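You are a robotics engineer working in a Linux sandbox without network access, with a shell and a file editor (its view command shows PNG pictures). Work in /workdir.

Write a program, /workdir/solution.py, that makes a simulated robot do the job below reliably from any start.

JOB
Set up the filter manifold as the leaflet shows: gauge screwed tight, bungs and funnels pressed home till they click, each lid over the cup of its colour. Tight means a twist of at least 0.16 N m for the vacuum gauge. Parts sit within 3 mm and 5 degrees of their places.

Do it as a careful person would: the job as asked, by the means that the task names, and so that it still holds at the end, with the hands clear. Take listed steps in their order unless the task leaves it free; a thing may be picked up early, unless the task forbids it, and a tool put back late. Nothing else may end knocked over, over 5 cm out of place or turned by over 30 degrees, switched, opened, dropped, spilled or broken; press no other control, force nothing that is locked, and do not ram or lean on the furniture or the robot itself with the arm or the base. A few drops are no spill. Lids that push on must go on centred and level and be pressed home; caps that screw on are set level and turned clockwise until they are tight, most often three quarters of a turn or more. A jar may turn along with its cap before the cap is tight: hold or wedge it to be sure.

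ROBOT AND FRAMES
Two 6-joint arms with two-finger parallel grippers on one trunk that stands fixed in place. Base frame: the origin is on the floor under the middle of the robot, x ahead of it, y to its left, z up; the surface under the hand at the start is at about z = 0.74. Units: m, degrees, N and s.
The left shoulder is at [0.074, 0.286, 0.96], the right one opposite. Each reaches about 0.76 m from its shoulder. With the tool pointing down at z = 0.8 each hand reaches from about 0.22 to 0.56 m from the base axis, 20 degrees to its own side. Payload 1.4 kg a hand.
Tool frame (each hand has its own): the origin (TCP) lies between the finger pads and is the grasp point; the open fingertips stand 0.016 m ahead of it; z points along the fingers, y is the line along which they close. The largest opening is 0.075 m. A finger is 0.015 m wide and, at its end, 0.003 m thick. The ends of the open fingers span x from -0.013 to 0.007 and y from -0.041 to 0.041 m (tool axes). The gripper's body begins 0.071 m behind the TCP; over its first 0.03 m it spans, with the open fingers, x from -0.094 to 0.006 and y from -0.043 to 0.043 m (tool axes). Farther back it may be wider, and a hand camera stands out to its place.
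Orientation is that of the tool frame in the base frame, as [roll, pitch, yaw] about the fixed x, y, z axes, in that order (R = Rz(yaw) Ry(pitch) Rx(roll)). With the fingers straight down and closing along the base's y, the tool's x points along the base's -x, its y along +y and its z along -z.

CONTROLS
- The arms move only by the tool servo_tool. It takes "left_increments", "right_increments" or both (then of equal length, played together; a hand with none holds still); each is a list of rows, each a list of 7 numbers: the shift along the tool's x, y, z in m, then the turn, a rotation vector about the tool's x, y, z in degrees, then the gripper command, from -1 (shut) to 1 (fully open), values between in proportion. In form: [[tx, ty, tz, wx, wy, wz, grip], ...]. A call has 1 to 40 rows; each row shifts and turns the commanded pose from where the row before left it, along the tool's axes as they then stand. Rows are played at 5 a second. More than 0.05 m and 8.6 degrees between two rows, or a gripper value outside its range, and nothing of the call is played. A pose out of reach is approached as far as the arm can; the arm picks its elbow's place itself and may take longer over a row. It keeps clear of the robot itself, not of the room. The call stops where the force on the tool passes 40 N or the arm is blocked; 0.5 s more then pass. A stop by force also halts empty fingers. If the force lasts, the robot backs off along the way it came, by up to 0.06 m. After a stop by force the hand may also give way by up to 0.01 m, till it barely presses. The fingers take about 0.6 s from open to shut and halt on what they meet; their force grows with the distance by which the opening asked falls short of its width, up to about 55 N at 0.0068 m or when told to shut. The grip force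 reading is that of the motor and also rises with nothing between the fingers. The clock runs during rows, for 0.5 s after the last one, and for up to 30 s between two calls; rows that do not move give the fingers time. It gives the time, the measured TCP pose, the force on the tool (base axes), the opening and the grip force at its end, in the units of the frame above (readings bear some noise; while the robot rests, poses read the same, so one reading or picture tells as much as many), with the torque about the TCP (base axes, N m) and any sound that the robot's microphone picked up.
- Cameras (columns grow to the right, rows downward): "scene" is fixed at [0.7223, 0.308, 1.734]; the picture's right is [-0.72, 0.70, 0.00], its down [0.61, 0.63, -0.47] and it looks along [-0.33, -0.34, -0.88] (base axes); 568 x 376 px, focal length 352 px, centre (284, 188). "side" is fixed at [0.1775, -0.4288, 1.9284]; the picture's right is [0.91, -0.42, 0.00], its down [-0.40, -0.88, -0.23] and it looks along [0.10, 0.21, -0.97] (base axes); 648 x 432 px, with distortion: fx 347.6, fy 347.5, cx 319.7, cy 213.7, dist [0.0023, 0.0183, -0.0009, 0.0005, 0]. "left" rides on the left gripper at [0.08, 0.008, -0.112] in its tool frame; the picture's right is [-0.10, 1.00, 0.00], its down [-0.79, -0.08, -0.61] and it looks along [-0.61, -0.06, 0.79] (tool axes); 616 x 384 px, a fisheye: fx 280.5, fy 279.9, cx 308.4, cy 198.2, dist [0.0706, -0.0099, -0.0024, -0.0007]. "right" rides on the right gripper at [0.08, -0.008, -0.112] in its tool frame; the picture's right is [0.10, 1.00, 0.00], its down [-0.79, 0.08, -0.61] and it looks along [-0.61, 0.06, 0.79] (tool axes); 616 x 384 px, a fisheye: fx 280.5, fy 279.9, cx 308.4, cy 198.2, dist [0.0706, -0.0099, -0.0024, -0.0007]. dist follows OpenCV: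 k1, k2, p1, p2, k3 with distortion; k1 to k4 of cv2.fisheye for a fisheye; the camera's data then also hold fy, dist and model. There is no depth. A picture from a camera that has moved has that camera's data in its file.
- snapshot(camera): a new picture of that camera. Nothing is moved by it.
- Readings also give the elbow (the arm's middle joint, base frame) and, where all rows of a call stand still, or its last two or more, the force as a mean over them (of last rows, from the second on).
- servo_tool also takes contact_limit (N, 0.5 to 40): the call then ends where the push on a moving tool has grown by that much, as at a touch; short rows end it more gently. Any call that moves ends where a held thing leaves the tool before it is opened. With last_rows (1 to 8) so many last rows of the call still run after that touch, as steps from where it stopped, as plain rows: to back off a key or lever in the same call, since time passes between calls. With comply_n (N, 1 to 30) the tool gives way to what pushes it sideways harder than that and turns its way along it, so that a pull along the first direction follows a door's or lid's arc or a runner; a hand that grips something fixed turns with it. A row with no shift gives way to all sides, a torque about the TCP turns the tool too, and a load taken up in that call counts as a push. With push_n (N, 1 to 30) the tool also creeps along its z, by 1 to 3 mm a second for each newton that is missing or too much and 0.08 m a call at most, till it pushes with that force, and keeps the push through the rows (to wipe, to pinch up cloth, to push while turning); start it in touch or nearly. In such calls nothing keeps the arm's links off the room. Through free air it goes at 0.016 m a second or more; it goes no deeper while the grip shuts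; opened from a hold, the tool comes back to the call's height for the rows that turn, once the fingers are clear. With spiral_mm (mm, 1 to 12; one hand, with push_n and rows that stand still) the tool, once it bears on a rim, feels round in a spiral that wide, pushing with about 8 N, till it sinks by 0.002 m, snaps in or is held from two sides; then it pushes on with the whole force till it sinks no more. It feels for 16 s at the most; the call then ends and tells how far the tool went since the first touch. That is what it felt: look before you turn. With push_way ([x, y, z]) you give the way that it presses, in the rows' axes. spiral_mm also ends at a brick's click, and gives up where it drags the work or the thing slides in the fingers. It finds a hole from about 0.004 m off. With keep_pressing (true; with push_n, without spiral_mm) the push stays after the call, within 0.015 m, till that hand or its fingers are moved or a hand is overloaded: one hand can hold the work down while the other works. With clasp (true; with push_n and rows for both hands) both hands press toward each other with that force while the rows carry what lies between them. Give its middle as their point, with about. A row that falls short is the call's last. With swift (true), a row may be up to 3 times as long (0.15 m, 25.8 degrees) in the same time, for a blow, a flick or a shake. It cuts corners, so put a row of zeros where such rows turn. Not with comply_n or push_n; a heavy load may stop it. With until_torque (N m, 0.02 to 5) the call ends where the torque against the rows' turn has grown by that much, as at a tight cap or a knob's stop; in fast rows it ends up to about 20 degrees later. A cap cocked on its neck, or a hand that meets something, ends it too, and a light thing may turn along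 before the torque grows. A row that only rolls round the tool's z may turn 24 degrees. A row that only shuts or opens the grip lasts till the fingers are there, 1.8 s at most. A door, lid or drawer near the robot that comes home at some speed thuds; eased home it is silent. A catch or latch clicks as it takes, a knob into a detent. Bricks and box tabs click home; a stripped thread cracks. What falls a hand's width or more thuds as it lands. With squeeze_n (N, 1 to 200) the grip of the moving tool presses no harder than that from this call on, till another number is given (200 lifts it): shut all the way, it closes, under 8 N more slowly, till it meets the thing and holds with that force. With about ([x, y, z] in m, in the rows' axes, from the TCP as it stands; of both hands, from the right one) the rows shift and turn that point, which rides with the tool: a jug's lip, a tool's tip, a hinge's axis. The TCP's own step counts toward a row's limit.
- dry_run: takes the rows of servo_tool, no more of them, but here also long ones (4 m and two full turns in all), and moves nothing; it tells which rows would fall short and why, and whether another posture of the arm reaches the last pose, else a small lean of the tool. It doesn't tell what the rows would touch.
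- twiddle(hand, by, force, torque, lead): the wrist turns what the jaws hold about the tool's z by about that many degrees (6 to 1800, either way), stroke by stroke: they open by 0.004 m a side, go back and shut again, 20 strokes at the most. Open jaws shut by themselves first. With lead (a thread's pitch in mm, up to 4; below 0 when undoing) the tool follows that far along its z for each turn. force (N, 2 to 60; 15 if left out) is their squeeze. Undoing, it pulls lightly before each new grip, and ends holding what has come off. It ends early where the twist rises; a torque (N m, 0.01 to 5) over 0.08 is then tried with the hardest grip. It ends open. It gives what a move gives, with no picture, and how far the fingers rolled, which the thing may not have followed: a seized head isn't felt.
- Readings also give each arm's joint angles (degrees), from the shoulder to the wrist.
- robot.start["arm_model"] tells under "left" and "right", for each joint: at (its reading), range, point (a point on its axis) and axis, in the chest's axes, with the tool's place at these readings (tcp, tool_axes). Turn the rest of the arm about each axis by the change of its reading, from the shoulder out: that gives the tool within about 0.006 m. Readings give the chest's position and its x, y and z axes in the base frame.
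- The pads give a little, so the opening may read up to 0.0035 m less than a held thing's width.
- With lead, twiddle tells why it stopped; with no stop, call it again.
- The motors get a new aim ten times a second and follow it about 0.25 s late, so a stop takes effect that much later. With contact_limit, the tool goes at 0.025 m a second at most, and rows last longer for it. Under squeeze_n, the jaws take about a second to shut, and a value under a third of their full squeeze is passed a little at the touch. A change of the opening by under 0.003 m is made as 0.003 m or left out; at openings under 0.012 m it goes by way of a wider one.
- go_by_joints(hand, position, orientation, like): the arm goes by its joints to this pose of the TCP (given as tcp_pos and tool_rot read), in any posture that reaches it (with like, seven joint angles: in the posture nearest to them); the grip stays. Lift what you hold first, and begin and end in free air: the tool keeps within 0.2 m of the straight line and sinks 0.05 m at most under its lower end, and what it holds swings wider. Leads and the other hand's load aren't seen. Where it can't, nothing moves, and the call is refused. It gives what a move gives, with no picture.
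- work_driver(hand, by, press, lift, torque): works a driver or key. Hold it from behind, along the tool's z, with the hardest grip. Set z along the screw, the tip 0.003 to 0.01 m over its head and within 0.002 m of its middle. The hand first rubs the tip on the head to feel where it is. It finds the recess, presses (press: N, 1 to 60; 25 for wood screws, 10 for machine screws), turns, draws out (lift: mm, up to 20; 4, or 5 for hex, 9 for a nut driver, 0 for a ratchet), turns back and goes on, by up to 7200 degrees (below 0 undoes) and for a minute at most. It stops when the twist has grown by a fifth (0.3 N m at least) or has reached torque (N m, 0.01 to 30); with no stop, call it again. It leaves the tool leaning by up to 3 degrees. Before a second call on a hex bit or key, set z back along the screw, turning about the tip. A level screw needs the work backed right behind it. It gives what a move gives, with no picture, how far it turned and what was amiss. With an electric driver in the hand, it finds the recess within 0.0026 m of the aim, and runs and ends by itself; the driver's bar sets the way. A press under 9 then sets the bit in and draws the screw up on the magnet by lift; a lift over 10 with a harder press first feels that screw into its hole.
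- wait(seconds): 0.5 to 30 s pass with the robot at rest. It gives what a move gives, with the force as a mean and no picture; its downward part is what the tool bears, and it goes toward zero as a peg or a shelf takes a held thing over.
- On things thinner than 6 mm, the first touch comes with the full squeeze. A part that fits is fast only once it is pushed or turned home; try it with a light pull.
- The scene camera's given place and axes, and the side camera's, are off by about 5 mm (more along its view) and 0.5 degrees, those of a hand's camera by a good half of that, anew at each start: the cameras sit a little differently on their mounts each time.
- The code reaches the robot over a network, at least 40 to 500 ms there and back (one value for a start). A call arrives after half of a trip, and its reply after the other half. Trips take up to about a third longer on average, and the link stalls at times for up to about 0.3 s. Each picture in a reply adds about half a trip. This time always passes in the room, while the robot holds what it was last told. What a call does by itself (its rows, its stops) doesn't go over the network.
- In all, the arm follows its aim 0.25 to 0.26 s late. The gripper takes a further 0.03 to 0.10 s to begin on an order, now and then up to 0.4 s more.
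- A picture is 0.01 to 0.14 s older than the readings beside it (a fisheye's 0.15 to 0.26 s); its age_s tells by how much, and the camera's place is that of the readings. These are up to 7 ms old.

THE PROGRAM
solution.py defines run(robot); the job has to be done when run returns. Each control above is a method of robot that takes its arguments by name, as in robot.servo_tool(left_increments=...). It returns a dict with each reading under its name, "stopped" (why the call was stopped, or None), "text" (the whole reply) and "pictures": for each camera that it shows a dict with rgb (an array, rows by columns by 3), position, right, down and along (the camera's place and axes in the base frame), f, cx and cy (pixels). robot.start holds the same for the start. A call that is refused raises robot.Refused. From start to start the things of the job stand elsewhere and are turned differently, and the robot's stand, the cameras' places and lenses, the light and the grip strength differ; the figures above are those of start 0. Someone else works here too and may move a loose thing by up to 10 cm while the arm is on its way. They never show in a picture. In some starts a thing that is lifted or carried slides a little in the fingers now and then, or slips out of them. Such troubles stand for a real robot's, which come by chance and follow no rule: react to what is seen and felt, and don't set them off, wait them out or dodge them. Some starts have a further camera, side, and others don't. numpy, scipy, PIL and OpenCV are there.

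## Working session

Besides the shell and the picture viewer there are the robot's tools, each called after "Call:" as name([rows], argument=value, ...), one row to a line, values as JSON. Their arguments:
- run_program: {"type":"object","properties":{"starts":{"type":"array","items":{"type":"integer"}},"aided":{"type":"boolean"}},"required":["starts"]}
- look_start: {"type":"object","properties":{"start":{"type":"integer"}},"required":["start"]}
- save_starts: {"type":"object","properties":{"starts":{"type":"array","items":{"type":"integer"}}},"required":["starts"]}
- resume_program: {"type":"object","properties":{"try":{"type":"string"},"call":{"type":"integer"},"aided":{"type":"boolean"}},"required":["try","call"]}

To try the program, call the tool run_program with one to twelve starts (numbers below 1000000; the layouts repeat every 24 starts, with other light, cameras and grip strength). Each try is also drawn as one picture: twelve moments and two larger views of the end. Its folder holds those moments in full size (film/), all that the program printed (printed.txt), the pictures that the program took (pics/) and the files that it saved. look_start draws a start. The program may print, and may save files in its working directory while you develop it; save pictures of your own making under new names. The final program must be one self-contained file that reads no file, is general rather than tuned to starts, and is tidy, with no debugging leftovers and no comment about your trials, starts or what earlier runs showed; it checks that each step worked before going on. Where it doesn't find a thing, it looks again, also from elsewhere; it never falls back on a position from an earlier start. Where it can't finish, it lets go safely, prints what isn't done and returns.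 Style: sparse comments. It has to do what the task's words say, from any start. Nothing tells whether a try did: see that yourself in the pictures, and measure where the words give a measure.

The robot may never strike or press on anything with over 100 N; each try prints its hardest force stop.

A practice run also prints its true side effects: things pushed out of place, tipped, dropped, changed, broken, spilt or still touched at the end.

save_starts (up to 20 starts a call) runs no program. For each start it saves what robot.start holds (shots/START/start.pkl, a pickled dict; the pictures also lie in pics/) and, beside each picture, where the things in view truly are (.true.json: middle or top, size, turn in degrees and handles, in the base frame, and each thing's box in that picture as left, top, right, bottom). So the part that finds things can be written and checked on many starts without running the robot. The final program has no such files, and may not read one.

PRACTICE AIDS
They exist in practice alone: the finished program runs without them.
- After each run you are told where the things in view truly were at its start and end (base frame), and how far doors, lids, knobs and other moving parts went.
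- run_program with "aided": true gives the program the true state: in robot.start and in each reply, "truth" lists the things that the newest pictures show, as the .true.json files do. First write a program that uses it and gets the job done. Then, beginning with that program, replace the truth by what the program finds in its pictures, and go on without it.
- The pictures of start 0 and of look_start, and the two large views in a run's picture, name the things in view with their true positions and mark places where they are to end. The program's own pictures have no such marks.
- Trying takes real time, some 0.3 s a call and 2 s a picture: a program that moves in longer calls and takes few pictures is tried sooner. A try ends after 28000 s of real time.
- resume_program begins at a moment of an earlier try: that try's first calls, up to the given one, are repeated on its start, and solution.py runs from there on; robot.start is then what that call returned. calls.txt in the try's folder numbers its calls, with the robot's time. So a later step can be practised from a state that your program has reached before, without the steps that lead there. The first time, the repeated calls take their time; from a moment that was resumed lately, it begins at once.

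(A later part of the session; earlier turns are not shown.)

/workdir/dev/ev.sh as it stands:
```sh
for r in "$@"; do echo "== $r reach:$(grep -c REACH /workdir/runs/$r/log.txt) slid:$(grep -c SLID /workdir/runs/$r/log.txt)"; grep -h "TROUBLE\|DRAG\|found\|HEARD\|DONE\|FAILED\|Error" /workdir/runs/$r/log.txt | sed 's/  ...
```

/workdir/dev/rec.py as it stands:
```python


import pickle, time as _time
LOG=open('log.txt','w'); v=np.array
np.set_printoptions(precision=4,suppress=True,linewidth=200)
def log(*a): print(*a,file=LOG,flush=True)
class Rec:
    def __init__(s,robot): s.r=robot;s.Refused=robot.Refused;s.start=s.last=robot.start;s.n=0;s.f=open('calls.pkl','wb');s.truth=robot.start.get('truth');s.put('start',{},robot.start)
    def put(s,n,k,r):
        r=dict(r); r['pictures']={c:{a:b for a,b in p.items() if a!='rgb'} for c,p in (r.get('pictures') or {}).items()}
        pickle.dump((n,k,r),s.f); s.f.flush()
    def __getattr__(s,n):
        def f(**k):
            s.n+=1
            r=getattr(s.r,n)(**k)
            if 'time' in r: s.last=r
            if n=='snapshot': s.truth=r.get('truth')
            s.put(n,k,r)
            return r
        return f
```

Call:
run_program(starts=[108,109,110,111,112,113,114,115,116,117,118,119])

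```text
start 108: the program ran to its end; ended at 1063 s after 649 calls; force stops 0; side effects: none; picture: runs/033_start108/film.png
truly, at the start (base frame, m): vacuum manifold middle [0.54, -0.141, 0.78], turned -90.0 degrees; filter support middle [0.498, -0.478, 0.768], turned -117.0 degrees; porous disc middle [0.407, -0.166, 0.745], turned 113.0 degrees; red funnel lid middle [0.349, -0.018, 0.754], turned 28.0 degrees; filter support middle [0.575, -0.596, 0.768], turned 34.0 degrees; porous disc middle [0.496, -0.576, 0.745], turned -108.0 degrees; green funnel lid middle [0.331, 0.09, 0.754], turned 7.0 degrees; filter support middle [0.792, -0.478, 0.768], turned 92.0 degrees; porous disc middle [0.775, -0.406, 0.745], turned -63.0 degrees; blue funnel lid middle [0.59, 0.155, 0.754], turned 26.0 degrees; rubber bung middle [0.637, -0.138, 0.754], turned -114.0 degrees; filter funnel middle [0.688, 0.17, 0.768], turned 10.0 degrees; rubber bung middle [0.421, 0.083, 0.754], turned 56.0 degrees; filter funnel middle [0.562, 0.274, 0.768], turned -126.0 degrees; rubber bung middle [0.398, 0.174, 0.754], turned -74.0 degrees; filter funnel middle [0.373, 0.249, 0.768], turned -12.0 degrees
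truly, at the end (base frame, m): vacuum manifold middle [0.54, -0.141, 0.78], turned -90.0 degrees; filter support middle [0.54, -0.19, 0.836], turned -141.0 degrees; porous disc middle [0.54, -0.19, 0.864], turned 149.0 degrees; red funnel lid middle [0.539, -0.01, 0.939], turned 16.0 degrees; filter support middle [0.54, -0.01, 0.837], turned 105.0 degrees; porous disc middle [0.54, -0.01, 0.865], turned -37.0 degrees; green funnel lid middle [0.54, -0.1, 0.938], turned -29.0 degrees; filter support middle [0.54, -0.1, 0.836], turned 60.0 degrees; porous disc middle [0.54, -0.1, 0.864], turned -43.0 degrees; blue funnel lid middle [0.539, -0.19, 0.938], turned -32.0 degrees; rubber bung middle [0.54, -0.01, 0.819], turned -77.0 degrees; filter funnel middle [0.54, -0.01, 0.895], turned 82.0 degrees; rubber bung middle [0.54, -0.1, 0.818], turned 33.0 degrees; filter funnel middle [0.54, -0.1, 0.894], turned -163.0 degrees; rubber bung middle [0.54, -0.19, 0.818], turned -122.0 degrees; filter funnel middle [0.54, -0.19, 0.894], turned 28.0 degrees

start 109: the program ran to its end; ended at 970 s after 581 calls; force stops 0; side effects: none; picture: runs/033_start109/film.png
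truly, at the start (base frame, m): vacuum manifold middle [0.438, -0.282, 0.78], turned -87.0 degrees; filter support middle [0.305, -0.773, 0.768], turned -43.0 degrees; porous disc middle [0.564, -0.417, 0.745], turned 44.0 degrees; red funnel lid middle [0.685, 0.068, 0.754], turned 138.0 degrees; filter support middle [0.508, -0.797, 0.768], turned -46.0 degrees; porous disc middle [0.313, -0.426, 0.745], turned -94.0 degrees; green funnel lid middle [0.257, -0.205, 0.754], turned -134.0 degrees; filter support middle [0.367, -0.559, 0.768], turned -71.0 degrees; porous disc middle [0.426, -0.695, 0.745], turned 10.0 degrees; blue funnel lid middle [0.253, 0.056, 0.754], turned 33.0 degrees; rubber bung middle [0.359, 0.087, 0.754], turned -44.0 degrees; filter funnel middle [0.283, -0.053, 0.768], turned -175.0 degrees; rubber bung middle [0.487, 0.101, 0.754], turned -25.0 degrees; filter funnel middle [0.566, -0.042, 0.768], turned -30.0 degrees; rubber bung middle [0.434, -0.027, 0.754], turned 102.0 degrees; filter funnel middle [0.287, 0.166, 0.768], turned 169.0 degrees
truly, at the end (base frame, m): vacuum manifold middle [0.438, -0.282, 0.78], turned -87.0 degrees; filter support middle [0.439, -0.332, 0.836], turned 16.0 degrees; porous disc middle [0.436, -0.242, 0.864], turned 30.0 degrees; red funnel lid middle [0.432, -0.151, 0.938], turned 114.0 degrees; filter support middle [0.432, -0.152, 0.836], turned 27.0 degrees; porous disc middle [0.432, -0.152, 0.864], turned -34.0 degrees; green funnel lid middle [0.436, -0.242, 0.938], turned 166.0 degrees; filter support middle [0.436, -0.242, 0.836], turned -23.0 degrees; porous disc middle [0.44, -0.331, 0.864], turned 167.0 degrees; blue funnel lid middle [0.439, -0.332, 0.938], turned -40.0 degrees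; rubber bung middle [0.44, -0.332, 0.818], turned -92.0 degrees; filter funnel middle [0.439, -0.332, 0.894], turned 128.0 degrees; rubber bung middle [0.432, -0.152, 0.818], turned -50.0 degrees; filter funnel middle [0.432, -0.152, 0.894], turned -69.0 degrees; rubber bung middle [0.436, -0.242, 0.818], turned 79.0 degrees; filter funnel middle [0.436, -0.242, 0.894], turned 119.0 degrees

start 110: the program ran to its end; ended at 919 s after 604 calls; force stops 0; side effects: none; picture: runs/033_start110/film.png
truly, at the start (base frame, m): vacuum manifold middle [0.441, -0.326, 0.78], turned -7.0 degrees; filter support middle [0.332, -0.476, 0.768], turned -89.0 degrees; porous disc middle [0.332, -0.616, 0.745], turned -122.0 degrees; red funnel lid middle [0.419, -0.05, 0.754], turned -171.0 degrees; filter support middle [0.435, -0.501, 0.768], turned -98.0 degrees; porous disc middle [0.645, -0.572, 0.745], turned -25.0 degrees; green funnel lid middle [0.501, 0.14, 0.754], turned 113.0 degrees; filter support middle [0.344, -0.717, 0.768], turned -23.0 degrees; porous disc middle [0.402, -0.637, 0.745], turned -161.0 degrees; blue funnel lid middle [0.578, -0.002, 0.754], turned 12.0 degrees; rubber bung middle [0.575, -0.117, 0.754], turned -27.0 degrees; filter funnel middle [0.292, -0.121, 0.768], turned -105.0 degrees; rubber bung middle [0.617, 0.082, 0.754], turned -143.0 degrees; filter funnel middle [0.294, 0.051, 0.768], turned -162.0 degrees; rubber bung middle [0.571, -0.197, 0.754], turned -109.0 degrees; filter funnel middle [0.419, -0.182, 0.768], turned 98.0 degrees
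truly, at the end (base frame, m): vacuum manifold middle [0.441, -0.326, 0.78], turned -7.0 degrees; filter support middle [0.311, -0.311, 0.836], turned -52.0 degrees; porous disc middle [0.4, -0.321, 0.864], turned -76.0 degrees; red funnel lid middle [0.311, -0.31, 0.938], turned 153.0 degrees; filter support middle [0.4, -0.321, 0.836], turned -76.0 degrees; porous disc middle [0.312, -0.311, 0.864], turned -14.0 degrees; green funnel lid middle [0.4, -0.322, 0.938], turned 66.0 degrees; filter support middle [0.49, -0.332, 0.836], turned 39.0 degrees; porous disc middle [0.491, -0.332, 0.864], turned -113.0 degrees; blue funnel lid middle [0.49, -0.331, 0.938], turned -23.0 degrees; rubber bung middle [0.49, -0.332, 0.818], turned 71.0 degrees; filter funnel middle [0.311, -0.311, 0.894], turned 180.0 degrees; rubber bung middle [0.4, -0.321, 0.818], turned 177.0 degrees; filter funnel middle [0.49, -0.332, 0.894], turned 157.0 degrees; rubber bung middle [0.311, -0.311, 0.818], turned 179.0 degrees; filter funnel middle [0.4, -0.321, 0.894], turned -96.0 degrees

start 111: the program ran to its end; ended at 1358 s after 790 calls; force stops 0; side effects: none; picture: runs/033_start111/film.png
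truly, at the start (base frame, m): vacuum manifold middle [0.502, -0.333, 0.78], turned -90.0 degrees; filter support middle [0.601, -0.587, 0.768], turned -109.0 degrees; porous disc middle [0.421, -0.593, 0.745], turned -21.0 degrees; red funnel lid middle [0.686, -0.056, 0.754], turned 125.0 degrees; filter support middle [0.333, -0.833, 0.768], turned 12.0 degrees; porous disc middle [0.302, -0.541, 0.745], turned -78.0 degrees; green funnel lid middle [0.344, -0.365, 0.754], turned -106.0 degrees; filter support middle [0.433, -0.863, 0.768], turned 116.0 degrees; porous disc middle [0.399, -0.695, 0.745], turned -62.0 degrees; blue funnel lid middle [0.627, -0.181, 0.754], turned 118.0 degrees; rubber bung middle [0.366, -0.202, 0.754], turned 15.0 degrees; filter funnel middle [0.414, -0.073, 0.768], turned -21.0 degrees; rubber bung middle [0.521, 0.003, 0.754], turned 172.0 degrees; filter funnel middle [0.463, 0.129, 0.768], turned 5.0 degrees; rubber bung middle [0.29, -0.013, 0.754], turned -144.0 degrees; filter funnel middle [0.314, 0.101, 0.768], turned -94.0 degrees
truly, at the end (base frame, m): vacuum manifold middle [0.502, -0.333, 0.78], turned -90.0 degrees; filter support middle [0.502, -0.293, 0.836], turned -102.0 degrees; porous disc middle [0.502, -0.203, 0.864], turned 28.0 degrees; red funnel lid middle [0.503, -0.202, 0.938], turned 122.0 degrees; filter support middle [0.503, -0.383, 0.836], turned 60.0 degrees; porous disc middle [0.502, -0.293, 0.864], turned -24.0 degrees; green funnel lid middle [0.502, -0.293, 0.938], turned -94.0 degrees; filter support middle [0.502, -0.203, 0.836], turned -172.0 degrees; porous disc middle [0.502, -0.383, 0.864], turned -27.0 degrees; blue funnel lid middle [0.502, -0.383, 0.938], turned 144.0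 degrees; rubber bung middle [0.502, -0.383, 0.818], turned -9.0 degrees; filter funnel middle [0.503, -0.383, 0.894], turned -72.0 degrees; rubber bung middle [0.502, -0.203, 0.818], turned 148.0 degrees; filter funnel middle [0.502, -0.203, 0.894], turned 121.0 degrees; rubber bung middle [0.502, -0.293, 0.818], turned 167.0 degrees; filter funnel middle [0.502, -0.293, 0.894], turned 105.0 degrees

start 112: the program ran to its end; ended at 1406 s after 700 calls; force stops 0; side effects: none; picture: runs/033_start112/film.png
truly, at the start (base frame, m): vacuum manifold middle [0.459, -0.245, 0.78], turned -90.0 degrees; filter support middle [0.314, -0.351, 0.768], turned -35.0 degrees; porous disc middle [0.579, -0.412, 0.745], turned -137.0 degrees; red funnel lid middle [0.248, -0.138, 0.754], turned 115.0 degrees; filter support middle [0.409, -0.742, 0.768], turned 143.0 degrees; porous disc middle [0.598, -0.209, 0.745], turned -46.0 degrees; green funnel lid middle [0.564, 0.01, 0.754], turned 122.0 degrees; filter support middle [0.615, -0.574, 0.768], turned 52.0 degrees; porous disc middle [0.367, -0.445, 0.745], turned 0.0 degrees; blue funnel lid middle [0.467, 0.11, 0.754], turned -114.0 degrees; rubber bung middle [0.354, 0.058, 0.754], turned 107.0 degrees; filter funnel middle [0.436, 0.001, 0.768], turned 66.0 degrees; rubber bung middle [0.584, 0.128, 0.754], turned 40.0 degrees; filter funnel middle [0.256, 0.056, 0.768], turned -164.0 degrees; rubber bung middle [0.264, 0.157, 0.754], turned 159.0 degrees; filter funnel middle [0.494, 0.212, 0.768], turned -116.0 degrees
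truly, at the end (base frame, m): vacuum manifold middle [0.458, -0.245, 0.78], turned -91.0 degrees; filter support middle [0.458, -0.294, 0.836], turned -31.0 degrees; porous disc middle [0.46, -0.114, 0.864], turned -125.0 degrees; red funnel lid middle [0.248, -0.138, 0.754], turned 115.0 degrees; filter support middle [0.459, -0.204, 0.836], turned -159.0 degrees; porous disc middle [0.459, -0.204, 0.864], turned 60.0 degrees; green funnel lid middle [0.564, 0.01, 0.754], turned 122.0 degrees; filter support middle [0.46, -0.114, 0.836], turned 100.0 degrees; porous disc middle [0.458, -0.293, 0.864], turned 15.0 degrees; blue funnel lid middle [0.467, 0.11, 0.754], turned -114.0 degrees; rubber bung middle [0.458, -0.294, 0.818], turned 58.0 degrees; filter funnel middle [0.458, -0.294, 0.894], turned -108.0 degrees; rubber bung middle [0.46, -0.114, 0.818], turned 0.0 degrees; filter funnel middle [0.46, -0.114, 0.894], turned -155.0 degrees; rubber bung middle [0.459, -0.204, 0.818], turned 99.0 degrees; filter funnel middle [0.72, -0.772, 0.768], turned 89.0 degrees
Gave up: a funnel is out of reach. Not done: funnel over the green cup, lid over the red cup, lid over the green cup, lid over the blue cup.

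start 113: the program ran to its end; ended at 951 s after 622 calls; force stops 0; side effects: none; picture: runs/033_start113/film.png
truly, at the start (base frame, m): vacuum manifold middle [0.469, -0.118, 0.78], turned -90.0 degrees; filter support middle [0.469, -0.54, 0.768], turned 81.0 degrees; porous disc middle [0.716, -0.479, 0.745], turned 119.0 degrees; red funnel lid middle [0.404, 0.21, 0.754], turned -89.0 degrees; filter support middle [0.58, -0.093, 0.768], turned 41.0 degrees; porous disc middle [0.362, -0.505, 0.745], turned 123.0 degrees; green funnel lid middle [0.351, -0.078, 0.754], turned 40.0 degrees; filter support middle [0.45, -0.406, 0.768], turned -121.0 degrees; porous disc middle [0.721, -0.347, 0.745], turned 26.0 degrees; blue funnel lid middle [0.672, 0.276, 0.754], turned 19.0 degrees; rubber bung middle [0.389, 0.125, 0.754], turned 146.0 degrees; filter funnel middle [0.581, 0.058, 0.768], turned -77.0 degrees; rubber bung middle [0.328, 0.2, 0.754], turned -74.0 degrees; filter funnel middle [0.571, 0.173, 0.768], turned 66.0 degrees; rubber bung middle [0.309, 0.288, 0.754], turned -158.0 degrees; filter funnel middle [0.521, 0.296, 0.768], turned -142.0 degrees
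truly, at the end (base frame, m): vacuum manifold middle [0.469, -0.118, 0.78], turned -90.0 degrees; filter support middle [0.47, -0.168, 0.836], turned 140.0 degrees; porous disc middle [0.469, -0.078, 0.864], turned 160.0 degrees; red funnel lid middle [0.469, 0.012, 0.938], turned -113.0 degrees; filter support middle [0.47, 0.012, 0.836], turned 53.0 degrees; porous disc middle [0.47, -0.168, 0.864], turned 171.0 degrees; green funnel lid middle [0.469, -0.078, 0.938], turned 52.0 degrees; filter support middle [0.469, -0.078, 0.836], turned -82.0 degrees; porous disc middle [0.47, 0.012, 0.864], turned 76.0 degrees; blue funnel lid middle [0.47, -0.167, 0.938], turned -30.0 degrees; rubber bung middle [0.469, -0.078, 0.818], turned -154.0 degrees; filter funnel middle [0.47, 0.012, 0.894], turned 69.0 degrees; rubber bung middle [0.469, 0.012, 0.818], turned -99.0 degrees; filter funnel middle [0.47, -0.168, 0.894], turned 137.0 degrees; rubber bung middle [0.469, -0.168, 0.818], turned 154.0 degrees; filter funnel middle [0.469, -0.078, 0.894], turned -176.0 degrees

start 114: the program ran to its end; ended at 1075 s after 649 calls; force stops 0; side effects: none; picture: runs/033_start114/film.png
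truly, at the start (base frame, m): vacuum manifold middle [0.496, -0.193, 0.78], turned -91.0 degrees; filter support middle [0.732, -0.614, 0.768], turned -27.0 degrees; porous disc middle [0.435, -0.432, 0.745], turned 152.0 degrees; red funnel lid middle [0.425, 0.163, 0.754], turned -110.0 degrees; filter support middle [0.64, -0.702, 0.768], turned -136.0 degrees; porous disc middle [0.319, -0.253, 0.745], turned 16.0 degrees; green funnel lid middle [0.353, -0.111, 0.754], turned -143.0 degrees; filter support middle [0.455, -0.52, 0.768], turned 91.0 degrees; porous disc middle [0.645, -0.595, 0.745], turned -130.0 degrees; blue funnel lid middle [0.632, 0.144, 0.754], turned -68.0 degrees; rubber bung middle [0.59, -0.171, 0.754], turned -172.0 degrees; filter funnel middle [0.355, 0.023, 0.768], turned 153.0 degrees; rubber bung middle [0.277, -0.191, 0.754], turned -7.0 degrees; filter funnel middle [0.451, 0.038, 0.768], turned -75.0 degrees; rubber bung middle [0.54, 0.155, 0.754], turned -146.0 degrees; filter funnel middle [0.693, 0.25, 0.768], turned -46.0 degrees
truly, at the end (base frame, m): vacuum manifold middle [0.496, -0.193, 0.78], turned -91.0 degrees; filter support middle [0.497, -0.152, 0.836], turned 15.0 degrees; porous disc middle [0.497, -0.152, 0.864], turned -162.0 degrees; red funnel lid middle [0.497, -0.062, 0.938], turned -135.0 degrees; filter support middle [0.498, -0.063, 0.836], turned -78.0 degrees; porous disc middle [0.495, -0.243, 0.864], turned 16.0 degrees; green funnel lid middle [0.496, -0.153, 0.938], turned -155.0 degrees; filter support middle [0.495, -0.243, 0.836], turned 127.0 degrees; porous disc middle [0.498, -0.063, 0.864], turned -93.0 degrees; blue funnel lid middle [0.494, -0.243, 0.938], turned -128.0 degrees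; rubber bung middle [0.498, -0.063, 0.818], turned -161.0 degrees; filter funnel middle [0.497, -0.152, 0.894], turned -107.0 degrees; rubber bung middle [0.496, -0.153, 0.818], turned -43.0 degrees; filter funnel middle [0.495, -0.243, 0.894], turned -34.0 degrees; rubber bung middle [0.495, -0.243, 0.818], turned -152.0 degrees; filter funnel middle [0.498, -0.063, 0.894], turned -156.0 degrees

start 115: the program ran to its end; ended at 1046 s after 595 calls; force stops 0; side effects: none; picture: runs/033_start115/film.png
truly, at the start (base frame, m): vacuum manifold middle [0.449, -0.242, 0.78], turned -35.0 degrees; filter support middle [0.443, -0.466, 0.768], turned 79.0 degrees; porous disc middle [0.295, -0.435, 0.745], turned 15.0 degrees; red funnel lid middle [0.287, -0.014, 0.754], turned -92.0 degrees; filter support middle [0.607, -0.612, 0.768], turned 145.0 degrees; porous disc middle [0.633, -0.61, 0.745], turned -123.0 degrees; green funnel lid middle [0.514, 0.079, 0.754], turned -178.0 degrees; filter support middle [0.739, -0.511, 0.768], turned 106.0 degrees; porous disc middle [0.514, -0.745, 0.745], turned -110.0 degrees; blue funnel lid middle [0.394, -0.048, 0.754], turned -89.0 degrees; rubber bung middle [0.529, -0.047, 0.754], turned 124.0 degrees; filter funnel middle [0.359, 0.1, 0.768], turned 144.0 degrees; rubber bung middle [0.494, 0.189, 0.754], turned 133.0 degrees; filter funnel middle [0.675, 0.183, 0.768], turned -120.0 degrees; rubber bung middle [0.271, 0.198, 0.754], turned -16.0 degrees; filter funnel middle [0.572, 0.174, 0.777], turned -103.0 degrees
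truly, at the end (base frame, m): vacuum manifold middle [0.449, -0.243, 0.78], turned -35.0 degrees; filter support middle [0.343, -0.167, 0.836], turned 127.0 degrees; porous disc middle [0.491, -0.271, 0.864], turned 64.0 degrees; red funnel lid middle [0.343, -0.168, 0.938], turned -115.0 degrees; filter support middle [0.49, -0.271, 0.836], turned 169.0 degrees; porous disc middle [0.417, -0.219, 0.864], turned -86.0 degrees; green funnel lid middle [0.416, -0.219, 0.938], turned 157.0 degrees; filter support middle [0.416, -0.219, 0.836], turned 153.0 degrees; porous disc middle [0.342, -0.168, 0.864], turned -37.0 degrees; blue funnel lid middle [0.49, -0.271, 0.938], turned -113.0 degrees; rubber bung middle [0.49, -0.271, 0.818], turned 102.0 degrees; filter funnel middle [0.49, -0.271, 0.894], turned -96.0 degrees; rubber bung middle [0.343, -0.167, 0.818], turned 84.0 degrees; filter funnel middle [0.416, -0.219, 0.894], turned -57.0 degrees; rubber bung middle [0.416, -0.219, 0.818], turned -76.0 degrees; filter funnel middle [0.343, -0.167, 0.894], turned -151.0 degrees

start 116: the program ran to its end; ended at 825 s after 554 calls; force stops 0; side effects: none; picture: runs/033_start116/film.png
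truly, at the start (base frame, m): vacuum manifold middle [0.44, -0.241, 0.78], turned -90.0 degrees; filter support middle [0.566, -0.202, 0.768], turned -72.0 degrees; porous disc middle [0.654, -0.589, 0.745], turned -46.0 degrees; red funnel lid middle [0.556, 0.12, 0.754], turned -19.0 degrees; filter support middle [0.3, -0.277, 0.768], turned -31.0 degrees; porous disc middle [0.548, -0.401, 0.745], turned -59.0 degrees; green funnel lid middle [0.247, -0.066, 0.754], turned 103.0 degrees; filter support middle [0.307, -0.603, 0.768], turned -14.0 degrees; porous disc middle [0.667, -0.505, 0.745], turned 8.0 degrees; blue funnel lid middle [0.668, 0.126, 0.754], turned -16.0 degrees; rubber bung middle [0.216, 0.025, 0.754], turned 34.0 degrees; filter funnel middle [0.267, -0.163, 0.768], turned -104.0 degrees; rubber bung middle [0.332, 0.038, 0.754], turned -148.0 degrees; filter funnel middle [0.419, 0.031, 0.768], turned 163.0 degrees; rubber bung middle [0.281, 0.108, 0.754], turned -37.0 degrees; filter funnel middle [0.449, 0.243, 0.768], turned -150.0 degrees
truly, at the end (base frame, m): vacuum manifold middle [0.44, -0.241, 0.78], turned -90.0 degrees; filter support middle [0.44, -0.11, 0.836], turned -61.0 degrees; porous disc middle [0.44, -0.29, 0.864], turned 11.0 degrees; red funnel lid middle [0.44, -0.11, 0.938], turned -43.0 degrees; filter support middle [0.44, -0.201, 0.836], turned -56.0 degrees; porous disc middle [0.44, -0.2, 0.864], turned -11.0 degrees; green funnel lid middle [0.439, -0.2, 0.938], turned 30.0 degrees; filter support middle [0.44, -0.29, 0.836], turned 32.0 degrees; porous disc middle [0.44, -0.11, 0.864], turned 72.0 degrees; blue funnel lid middle [0.439, -0.29, 0.938], turned -76.0 degrees; rubber bung middle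 [0.44, -0.2, 0.818], turned 24.0 degrees; filter funnel middle [0.44, -0.29, 0.894], turned 175.0 degrees; rubber bung middle [0.44, -0.11, 0.818], turned 163.0 degrees; filter funnel middle [0.44, -0.201, 0.894], turned 177.0 degrees; rubber bung middle [0.44, -0.29, 0.818], turned -98.0 degrees; filter funnel middle [0.44, -0.11, 0.894], turned 132.0 degrees

start 117: the program ran to its end; ended at 967 s after 600 calls; force stops 0; side effects: none; picture: runs/033_start117/film.png
truly, at the start (base frame, m): vacuum manifold middle [0.479, -0.242, 0.78], turned -91.0 degrees; filter support middle [0.469, -0.477, 0.768], turned -54.0 degrees; porous disc middle [0.31, -0.37, 0.745], turned -116.0 degrees; red funnel lid middle [0.328, -0.043, 0.754], turned -104.0 degrees; filter support middle [0.595, -0.479, 0.758], turned -119.0 degrees; porous disc middle [0.481, -0.6, 0.745], turned -24.0 degrees; green funnel lid middle [0.584, -0.062, 0.754], turned -179.0 degrees; filter support middle [0.599, -0.726, 0.768], turned -96.0 degrees; porous disc middle [0.306, -0.51, 0.745], turned 152.0 degrees; blue funnel lid middle [0.413, 0.078, 0.754], turned 63.0 degrees; rubber bung middle [0.362, -0.294, 0.754], turned -145.0 degrees; filter funnel middle [0.604, -0.277, 0.768], turned -50.0 degrees; rubber bung middle [0.268, 0.135, 0.754], turned 22.0 degrees; filter funnel middle [0.583, 0.111, 0.768], turned -107.0 degrees; rubber bung middle [0.417, 0.217, 0.754], turned -129.0 degrees; filter funnel middle [0.503, 0.221, 0.768], turned -3.0 degrees
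truly, at the end (base frame, m): vacuum manifold middle [0.479, -0.242, 0.78], turned -91.0 degrees; filter support middle [0.478, -0.291, 0.836], turned -31.0 degrees; porous disc middle [0.48, -0.111, 0.864], turned -66.0 degrees; red funnel lid middle [0.48, -0.112, 0.938], turned -128.0 degrees; filter support middle [0.48, -0.201, 0.836], turned -124.0 degrees; porous disc middle [0.48, -0.201, 0.864], turned -2.0 degrees; green funnel lid middle [0.479, -0.202, 0.938], turned -153.0 degrees; filter support middle [0.48, -0.112, 0.836], turned -37.0 degrees; porous disc middle [0.478, -0.291, 0.864], turned -173.0 degrees; blue funnel lid middle [0.478, -0.291, 0.938], turned 63.0 degrees; rubber bung middle [0.479, -0.202, 0.818], turned -145.0 degrees; filter funnel middle [0.48, -0.112, 0.894], turned 121.0 degrees; rubber bung middle [0.478, -0.292, 0.818], turned -38.0 degrees; filter funnel middle [0.48, -0.201, 0.894], turned -166.0 degrees; rubber bung middle [0.48, -0.112, 0.818], turned -166.0 degrees; filter funnel middle [0.478, -0.291, 0.894], turned -70.0 degrees

start 118: the program ran to its end; ended at 1376 s after 791 calls; force stops 0; side effects: none; picture: runs/033_start118/film.png
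truly, at the start (base frame, m): vacuum manifold middle [0.49, -0.291, 0.78], turned -90.0 degrees; filter support middle [0.278, -0.381, 0.768], turned 127.0 degrees; porous disc middle [0.731, -0.606, 0.745], turned 77.0 degrees; red funnel lid middle [0.284, 0.179, 0.754], turned -178.0 degrees; filter support middle [0.597, -0.573, 0.758], turned 87.0 degrees; porous disc middle [0.611, -0.418, 0.745], turned 167.0 degrees; green funnel lid middle [0.436, 0.032, 0.754], turned 14.0 degrees; filter support middle [0.291, -0.473, 0.768], turned 164.0 degrees; porous disc middle [0.35, -0.658, 0.745], turned -27.0 degrees; blue funnel lid middle [0.298, -0.113, 0.754], turned -77.0 degrees; rubber bung middle [0.609, -0.252, 0.754], turned 91.0 degrees; filter funnel middle [0.322, 0.093, 0.768], turned 3.0 degrees; rubber bung middle [0.304, -0.246, 0.754], turned 155.0 degrees; filter funnel middle [0.386, -0.112, 0.768], turned 91.0 degrees; rubber bung middle [0.388, 0.165, 0.754], turned 175.0 degrees; filter funnel middle [0.639, 0.0, 0.768], turned 5.0 degrees
truly, at the end (base frame, m): vacuum manifold middle [0.49, -0.291, 0.78], turned -90.0 degrees; filter support middle [0.49, -0.161, 0.836], turned -161.0 degrees; porous disc middle [0.489, -0.341, 0.864], turned 78.0 degrees; red funnel lid middle [0.49, -0.161, 0.938], turned 134.0 degrees; filter support middle [0.489, -0.341, 0.836], turned 99.0 degrees; porous disc middle [0.49, -0.161, 0.864], turned 147.0 degrees; green funnel lid middle [0.489, -0.251, 0.938], turned -20.0 degrees; filter support middle [0.49, -0.25, 0.836], turned -144.0 degrees; porous disc middle [0.49, -0.25, 0.864], turned 42.0 degrees; blue funnel lid middle [0.49, -0.341, 0.938], turned -125.0 degrees; rubber bung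 middle [0.49, -0.16, 0.818], turned 103.0 degrees; filter funnel middle [0.49, -0.161, 0.894], turned 132.0 degrees; rubber bung middle [0.49, -0.25, 0.818], turned 154.0 degrees; filter funnel middle [0.49, -0.25, 0.894], turned 108.0 degrees; rubber bung middle [0.49, -0.34, 0.818], turned 132.0 degrees; filter funnel middle [0.489, -0.341, 0.894], turned -15.0 degrees

start 119: the program ran to its end; ended at 1080 s after 619 calls; force stops 0; side effects: none; picture: runs/033_start119/film.png
truly, at the start (base frame, m): vacuum manifold middle [0.434, -0.208, 0.78], turned 0.0 degrees; filter support middle [0.344, -0.42, 0.768], turned 98.0 degrees; porous disc middle [0.614, -0.625, 0.745], turned 76.0 degrees; red funnel lid middle [0.549, -0.084, 0.754], turned 158.0 degrees; filter support middle [0.317, -0.507, 0.768], turned 117.0 degrees; porous disc middle [0.49, -0.724, 0.745], turned -147.0 degrees; green funnel lid middle [0.339, 0.02, 0.754], turned 104.0 degrees; filter support middle [0.701, -0.513, 0.768], turned 30.0 degrees; porous disc middle [0.421, -0.311, 0.745], turned -15.0 degrees; blue funnel lid middle [0.632, 0.203, 0.754], turned -58.0 degrees; rubber bung middle [0.724, 0.126, 0.754], turned 42.0 degrees; filter funnel middle [0.438, 0.077, 0.768], turned -1.0 degrees; rubber bung middle [0.325, 0.116, 0.754], turned 60.0 degrees; filter funnel middle [0.543, 0.03, 0.768], turned 35.0 degrees; rubber bung middle [0.435, -0.039, 0.754], turned -82.0 degrees; filter funnel middle [0.504, 0.189, 0.768], turned 136.0 degrees
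truly, at the end (base frame, m): vacuum manifold middle [0.435, -0.208, 0.78], turned 0.0 degrees; filter support middle [0.304, -0.208, 0.836], turned 145.0 degrees; porous disc middle [0.484, -0.208, 0.864], turned 91.0 degrees; red funnel lid middle [0.304, -0.209, 0.938], turned 158.0 degrees; filter support middle [0.394, -0.208, 0.836], turned 166.0 degrees; porous disc middle [0.394, -0.208, 0.864], turned -88.0 degrees; green funnel lid middle [0.394, -0.208, 0.938], turned 68.0 degrees; filter support middle [0.484, -0.208, 0.836], turned 67.0 degrees; porous disc middle [0.304, -0.208, 0.864], turned 9.0 degrees; blue funnel lid middle [0.483, -0.208, 0.938], turned -118.0 degrees; rubber bung middle [0.484, -0.208, 0.818], turned -4.0 degrees; filter funnel middle [0.394, -0.208, 0.894], turned -74.0 degrees; rubber bung middle [0.304, -0.208, 0.818], turned -14.0 degrees; filter funnel middle [0.304, -0.208, 0.894], turned 99.0 degrees; rubber bung middle [0.394, -0.208, 0.818], turned -106.0 degrees; filter funnel middle [0.484, -0.208, 0.894], turned 93.0 degrees
```

```bash
cd /workdir/dev && N=14 sh ev.sh $(cd ../runs; ls -d 033*); grep -c snap ../runs/033*/log.txt | tr '\n' ' '; grep -h "pop" ../runs/03*/log.txt | cut -c1-150; grep "snap\|CARRY.* bung" ../runs/033_start108/log.txt | grep -v withdraw | cut -c1-130
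```

```text
== 033_start108 reach:0 slid:2
51 92 TROUBLE a gauge is not where it was
57 100  found  gauge at 462.4 -423.3 764.0 tilt 90 {}
152 313   HEARD pop
372 633 DRAG  disc at 770.6 -407.9 745.0 tilt 0 -45.2 6.9 0.0
391 663  found  disc at 731.8 -401.0 745.0 tilt 0 {}
391 663 DRAG  disc at 731.8 -401.0 745.0 tilt 0 -49.4 7.4 -0.0
404 689  found  disc at 693.7 -395.7 745.0 tilt 0 {}
649 1063 DONE cpu 92 []
== 033_start109 reach:0 slid:0
408 683 TROUBLE a funnel is not where it was
414 692  found  funnel at 336.1 -90.4 767.7 tilt 90 {}
471 798 TROUBLE a funnel is not where it was
477 808  found  funnel at 388.9 8.2 767.7 tilt 90 {}
581 970 DONE cpu 81 []
== 033_start110 reach:0 slid:1
447 702 TROUBLE the hand is held up
548 844 TROUBLE a lid is not where it was
554 852  found green lid at 428.5 142.0 754.0 tilt 0 {}
604 919 DONE cpu 68 []
== 033_start111 reach:0 slid:3
245 410 TROUBLE a support is not where it was
251 418  found  support at 664.8 -536.4 768.0 tilt 180 {}
363 745  found {('support', None): 1}
363 745 TROUBLE a support was not found
383 820  found  funnel at 280.8 100.1 767.7 tilt 90  support at 275.3 32.0 767.0 tilt 90 {}
609 1118 TROUBLE a funnel would not go in
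790 1358 DONE cpu 297 []
== 033_start112 reach:1 slid:7
491 738 TROUBLE a funnel is not at its place
497 745  found  funnel at 716.0 -773.1 767.7 tilt 90 {}
533 804 TROUBLE a funnel is out of reach
578 1002  found {('funnel', None): 1}
578 1002 TROUBLE a funnel was not found
611 1108  found  funnel at 715.2 -772.4 767.7 tilt 90 {}
611 1108 TROUBLE a funnel is out of reach
656 1283  found {('funnel', None): 1}
656 1283 TROUBLE a funnel was not found
691 1386  found  funnel at 719.1 -776.4 767.7 tilt 90 {}
691 1386 TROUBLE a funnel is out of reach
697 1397  found  funnel at 717.9 -771.8 767.7 tilt 90 {}
697 1397 TROUBLE a funnel is out of reach
700 1406 DONE cpu 449 [('funnel', 1), ('lid', 0), ('lid', 1), ('lid', 2)]
== 033_start113 reach:0 slid:2
369 574 DRAG  disc at 724.0 -478.0 745.0 tilt 0 -48.3 12.9 -0.0
384 599  found  disc at 688.2 -467.9 745.0 tilt 0 {}
384 599 DRAG  disc at 688.2 -467.9 745.0 tilt 0 -48.3 12.9 -0.0
403 629  found  disc at 647.7 -460.9 745.0 tilt 0 {}
622 951 DONE cpu 80 []
== 033_start114 reach:0 slid:4
649 1075 DONE cpu 89 []
== 033_start115 reach:0 slid:3
49 95 TROUBLE a gauge is not where it was
55 106  found  gauge at 382.1 -537.9 758.5 tilt 0 {}
595 1046 DONE cpu 80 []
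== 033_start116 reach:0 slid:4
554 824 DONE cpu 72 []
== 033_start117 reach:0 slid:6
600 967 DONE cpu 90 []
== 033_start118 reach:0 slid:10
147 332 TROUBLE a bung is not where it was
153 343  found  bung at 421.0 120.8 754.0 tilt 0 {}
440 804 DRAG  disc at 730.3 -608.5 745.0 tilt 0 -42.8 19.7 0.0
454 836  found  disc at 698.5 -591.2 745.0 tilt 0 {}
454 836 DRAG  disc at 698.5 -591.2 745.0 tilt 0 -49.8 3.9 -0.0
469 867  found  disc at 664.8 -589.4 745.0 tilt 0 {}
588 1044 TROUBLE a funnel would not go in
791 1376 DONE cpu 98 []
== 033_start119 reach:0 slid:4
619 1080 DONE cpu 78 []
../runs/033_start108/log.txt:12 ../runs/033_start109/log.txt:12 ../runs/033_start110/log.txt:12 ../runs/033_start111/log.txt:12 ../runs/033_start112/log.txt:10 ../runs/033_start113/log.txt:12 ../runs/033_start114/log.txt:12 ../runs/033_start115/log.txt:12 ../runs/033_start116/log.txt:12 ../runs/033_start117/log.txt:12 ../runs/033_start118/log.txt:12 ../runs/033_start119/log.txt:12 152 313   HEARD pop
124 274 CARRY right  bung at 632.8 -138.9 754.0 tilt 0 pitch 30 roll 15 cost 0.2 -> ('bung', 0) pitch 30 roll -5 cost 0.2 grip (38
151 311   press 23 p 529.3 -12.4 833.1 F [-10.3, -7.1, 22.6] M [0.02, -0.02, 0.01] gap 37.0 snap 
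153 315 CARRY right  bung at 416.5 83.4 754.0 tilt 0 pitch 12 roll -1 cost 0.0 -> ('bung', 1) pitch 12 roll -1 cost 0.0 grip (38, 
180 349   press 18 p 533.3 -100.1 837.9 F [0.8, 0.8, 17.4] M [-0.03, 0.02, 0.02] gap 36.6 snap 
182 353 CARRY right  bung at 393.5 174.9 754.0 tilt 0 pitch 24 roll -5 cost 0.1 -> ('bung', 2) pitch 24 roll 1 cost 0.1 grip (38, 
205 385   press 18 p 532.8 -190.6 839.5 F [-4.6, -2.0, 16.2] M [-0.14, 0.21, 0.03] gap 35.6 snap 
472 792   press 19 p 547.0 -20.8 917.4 F [-1.7, 1.6, 16.3] M [0.23, 0.26, 0.02] gap 55.1 snap 
513 856   press 19 p 537.0 -101.1 920.0 F [-0.8, 0.1, 19.1] M [-0.24, 0.08, -0.02] gap 54.5 snap 
558 927   press 10 p 533.2 -188.9 917.0 F [4.1, 0.5, 13.6] M [-0.03, 0.09, -0.01] gap 53.5 snap 
```

```bash
cd /workdir; ls; wc -l src/*.py; cat build.sh; ls runs | tail -20
```

```text
build.sh
dev
log.txt
looks.pkl
pics
runs
shots
solution.py
src
start0
view
  127 src/a_geom.py
  206 src/b_body.py
  232 src/c_view.py
  246 src/d_arm.py
  143 src/e_calib.py
  305 src/f_detect.py
  306 src/g_plan.py
  438 src/h_work.py
 2003 total
cd /workdir; cat src/*.py dev/rec.py dev/hook.py $1 > solution.py; python dev/names.py solution.py
031_start105
031_start106
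031_start107
031_start96
031_start97
031_start98
031_start99
032_start103
033_start108
033_start109
033_start110
033_start111
033_start112
033_start113
033_start114
033_start115
033_start116
033_start117
033_start118
033_start119
```

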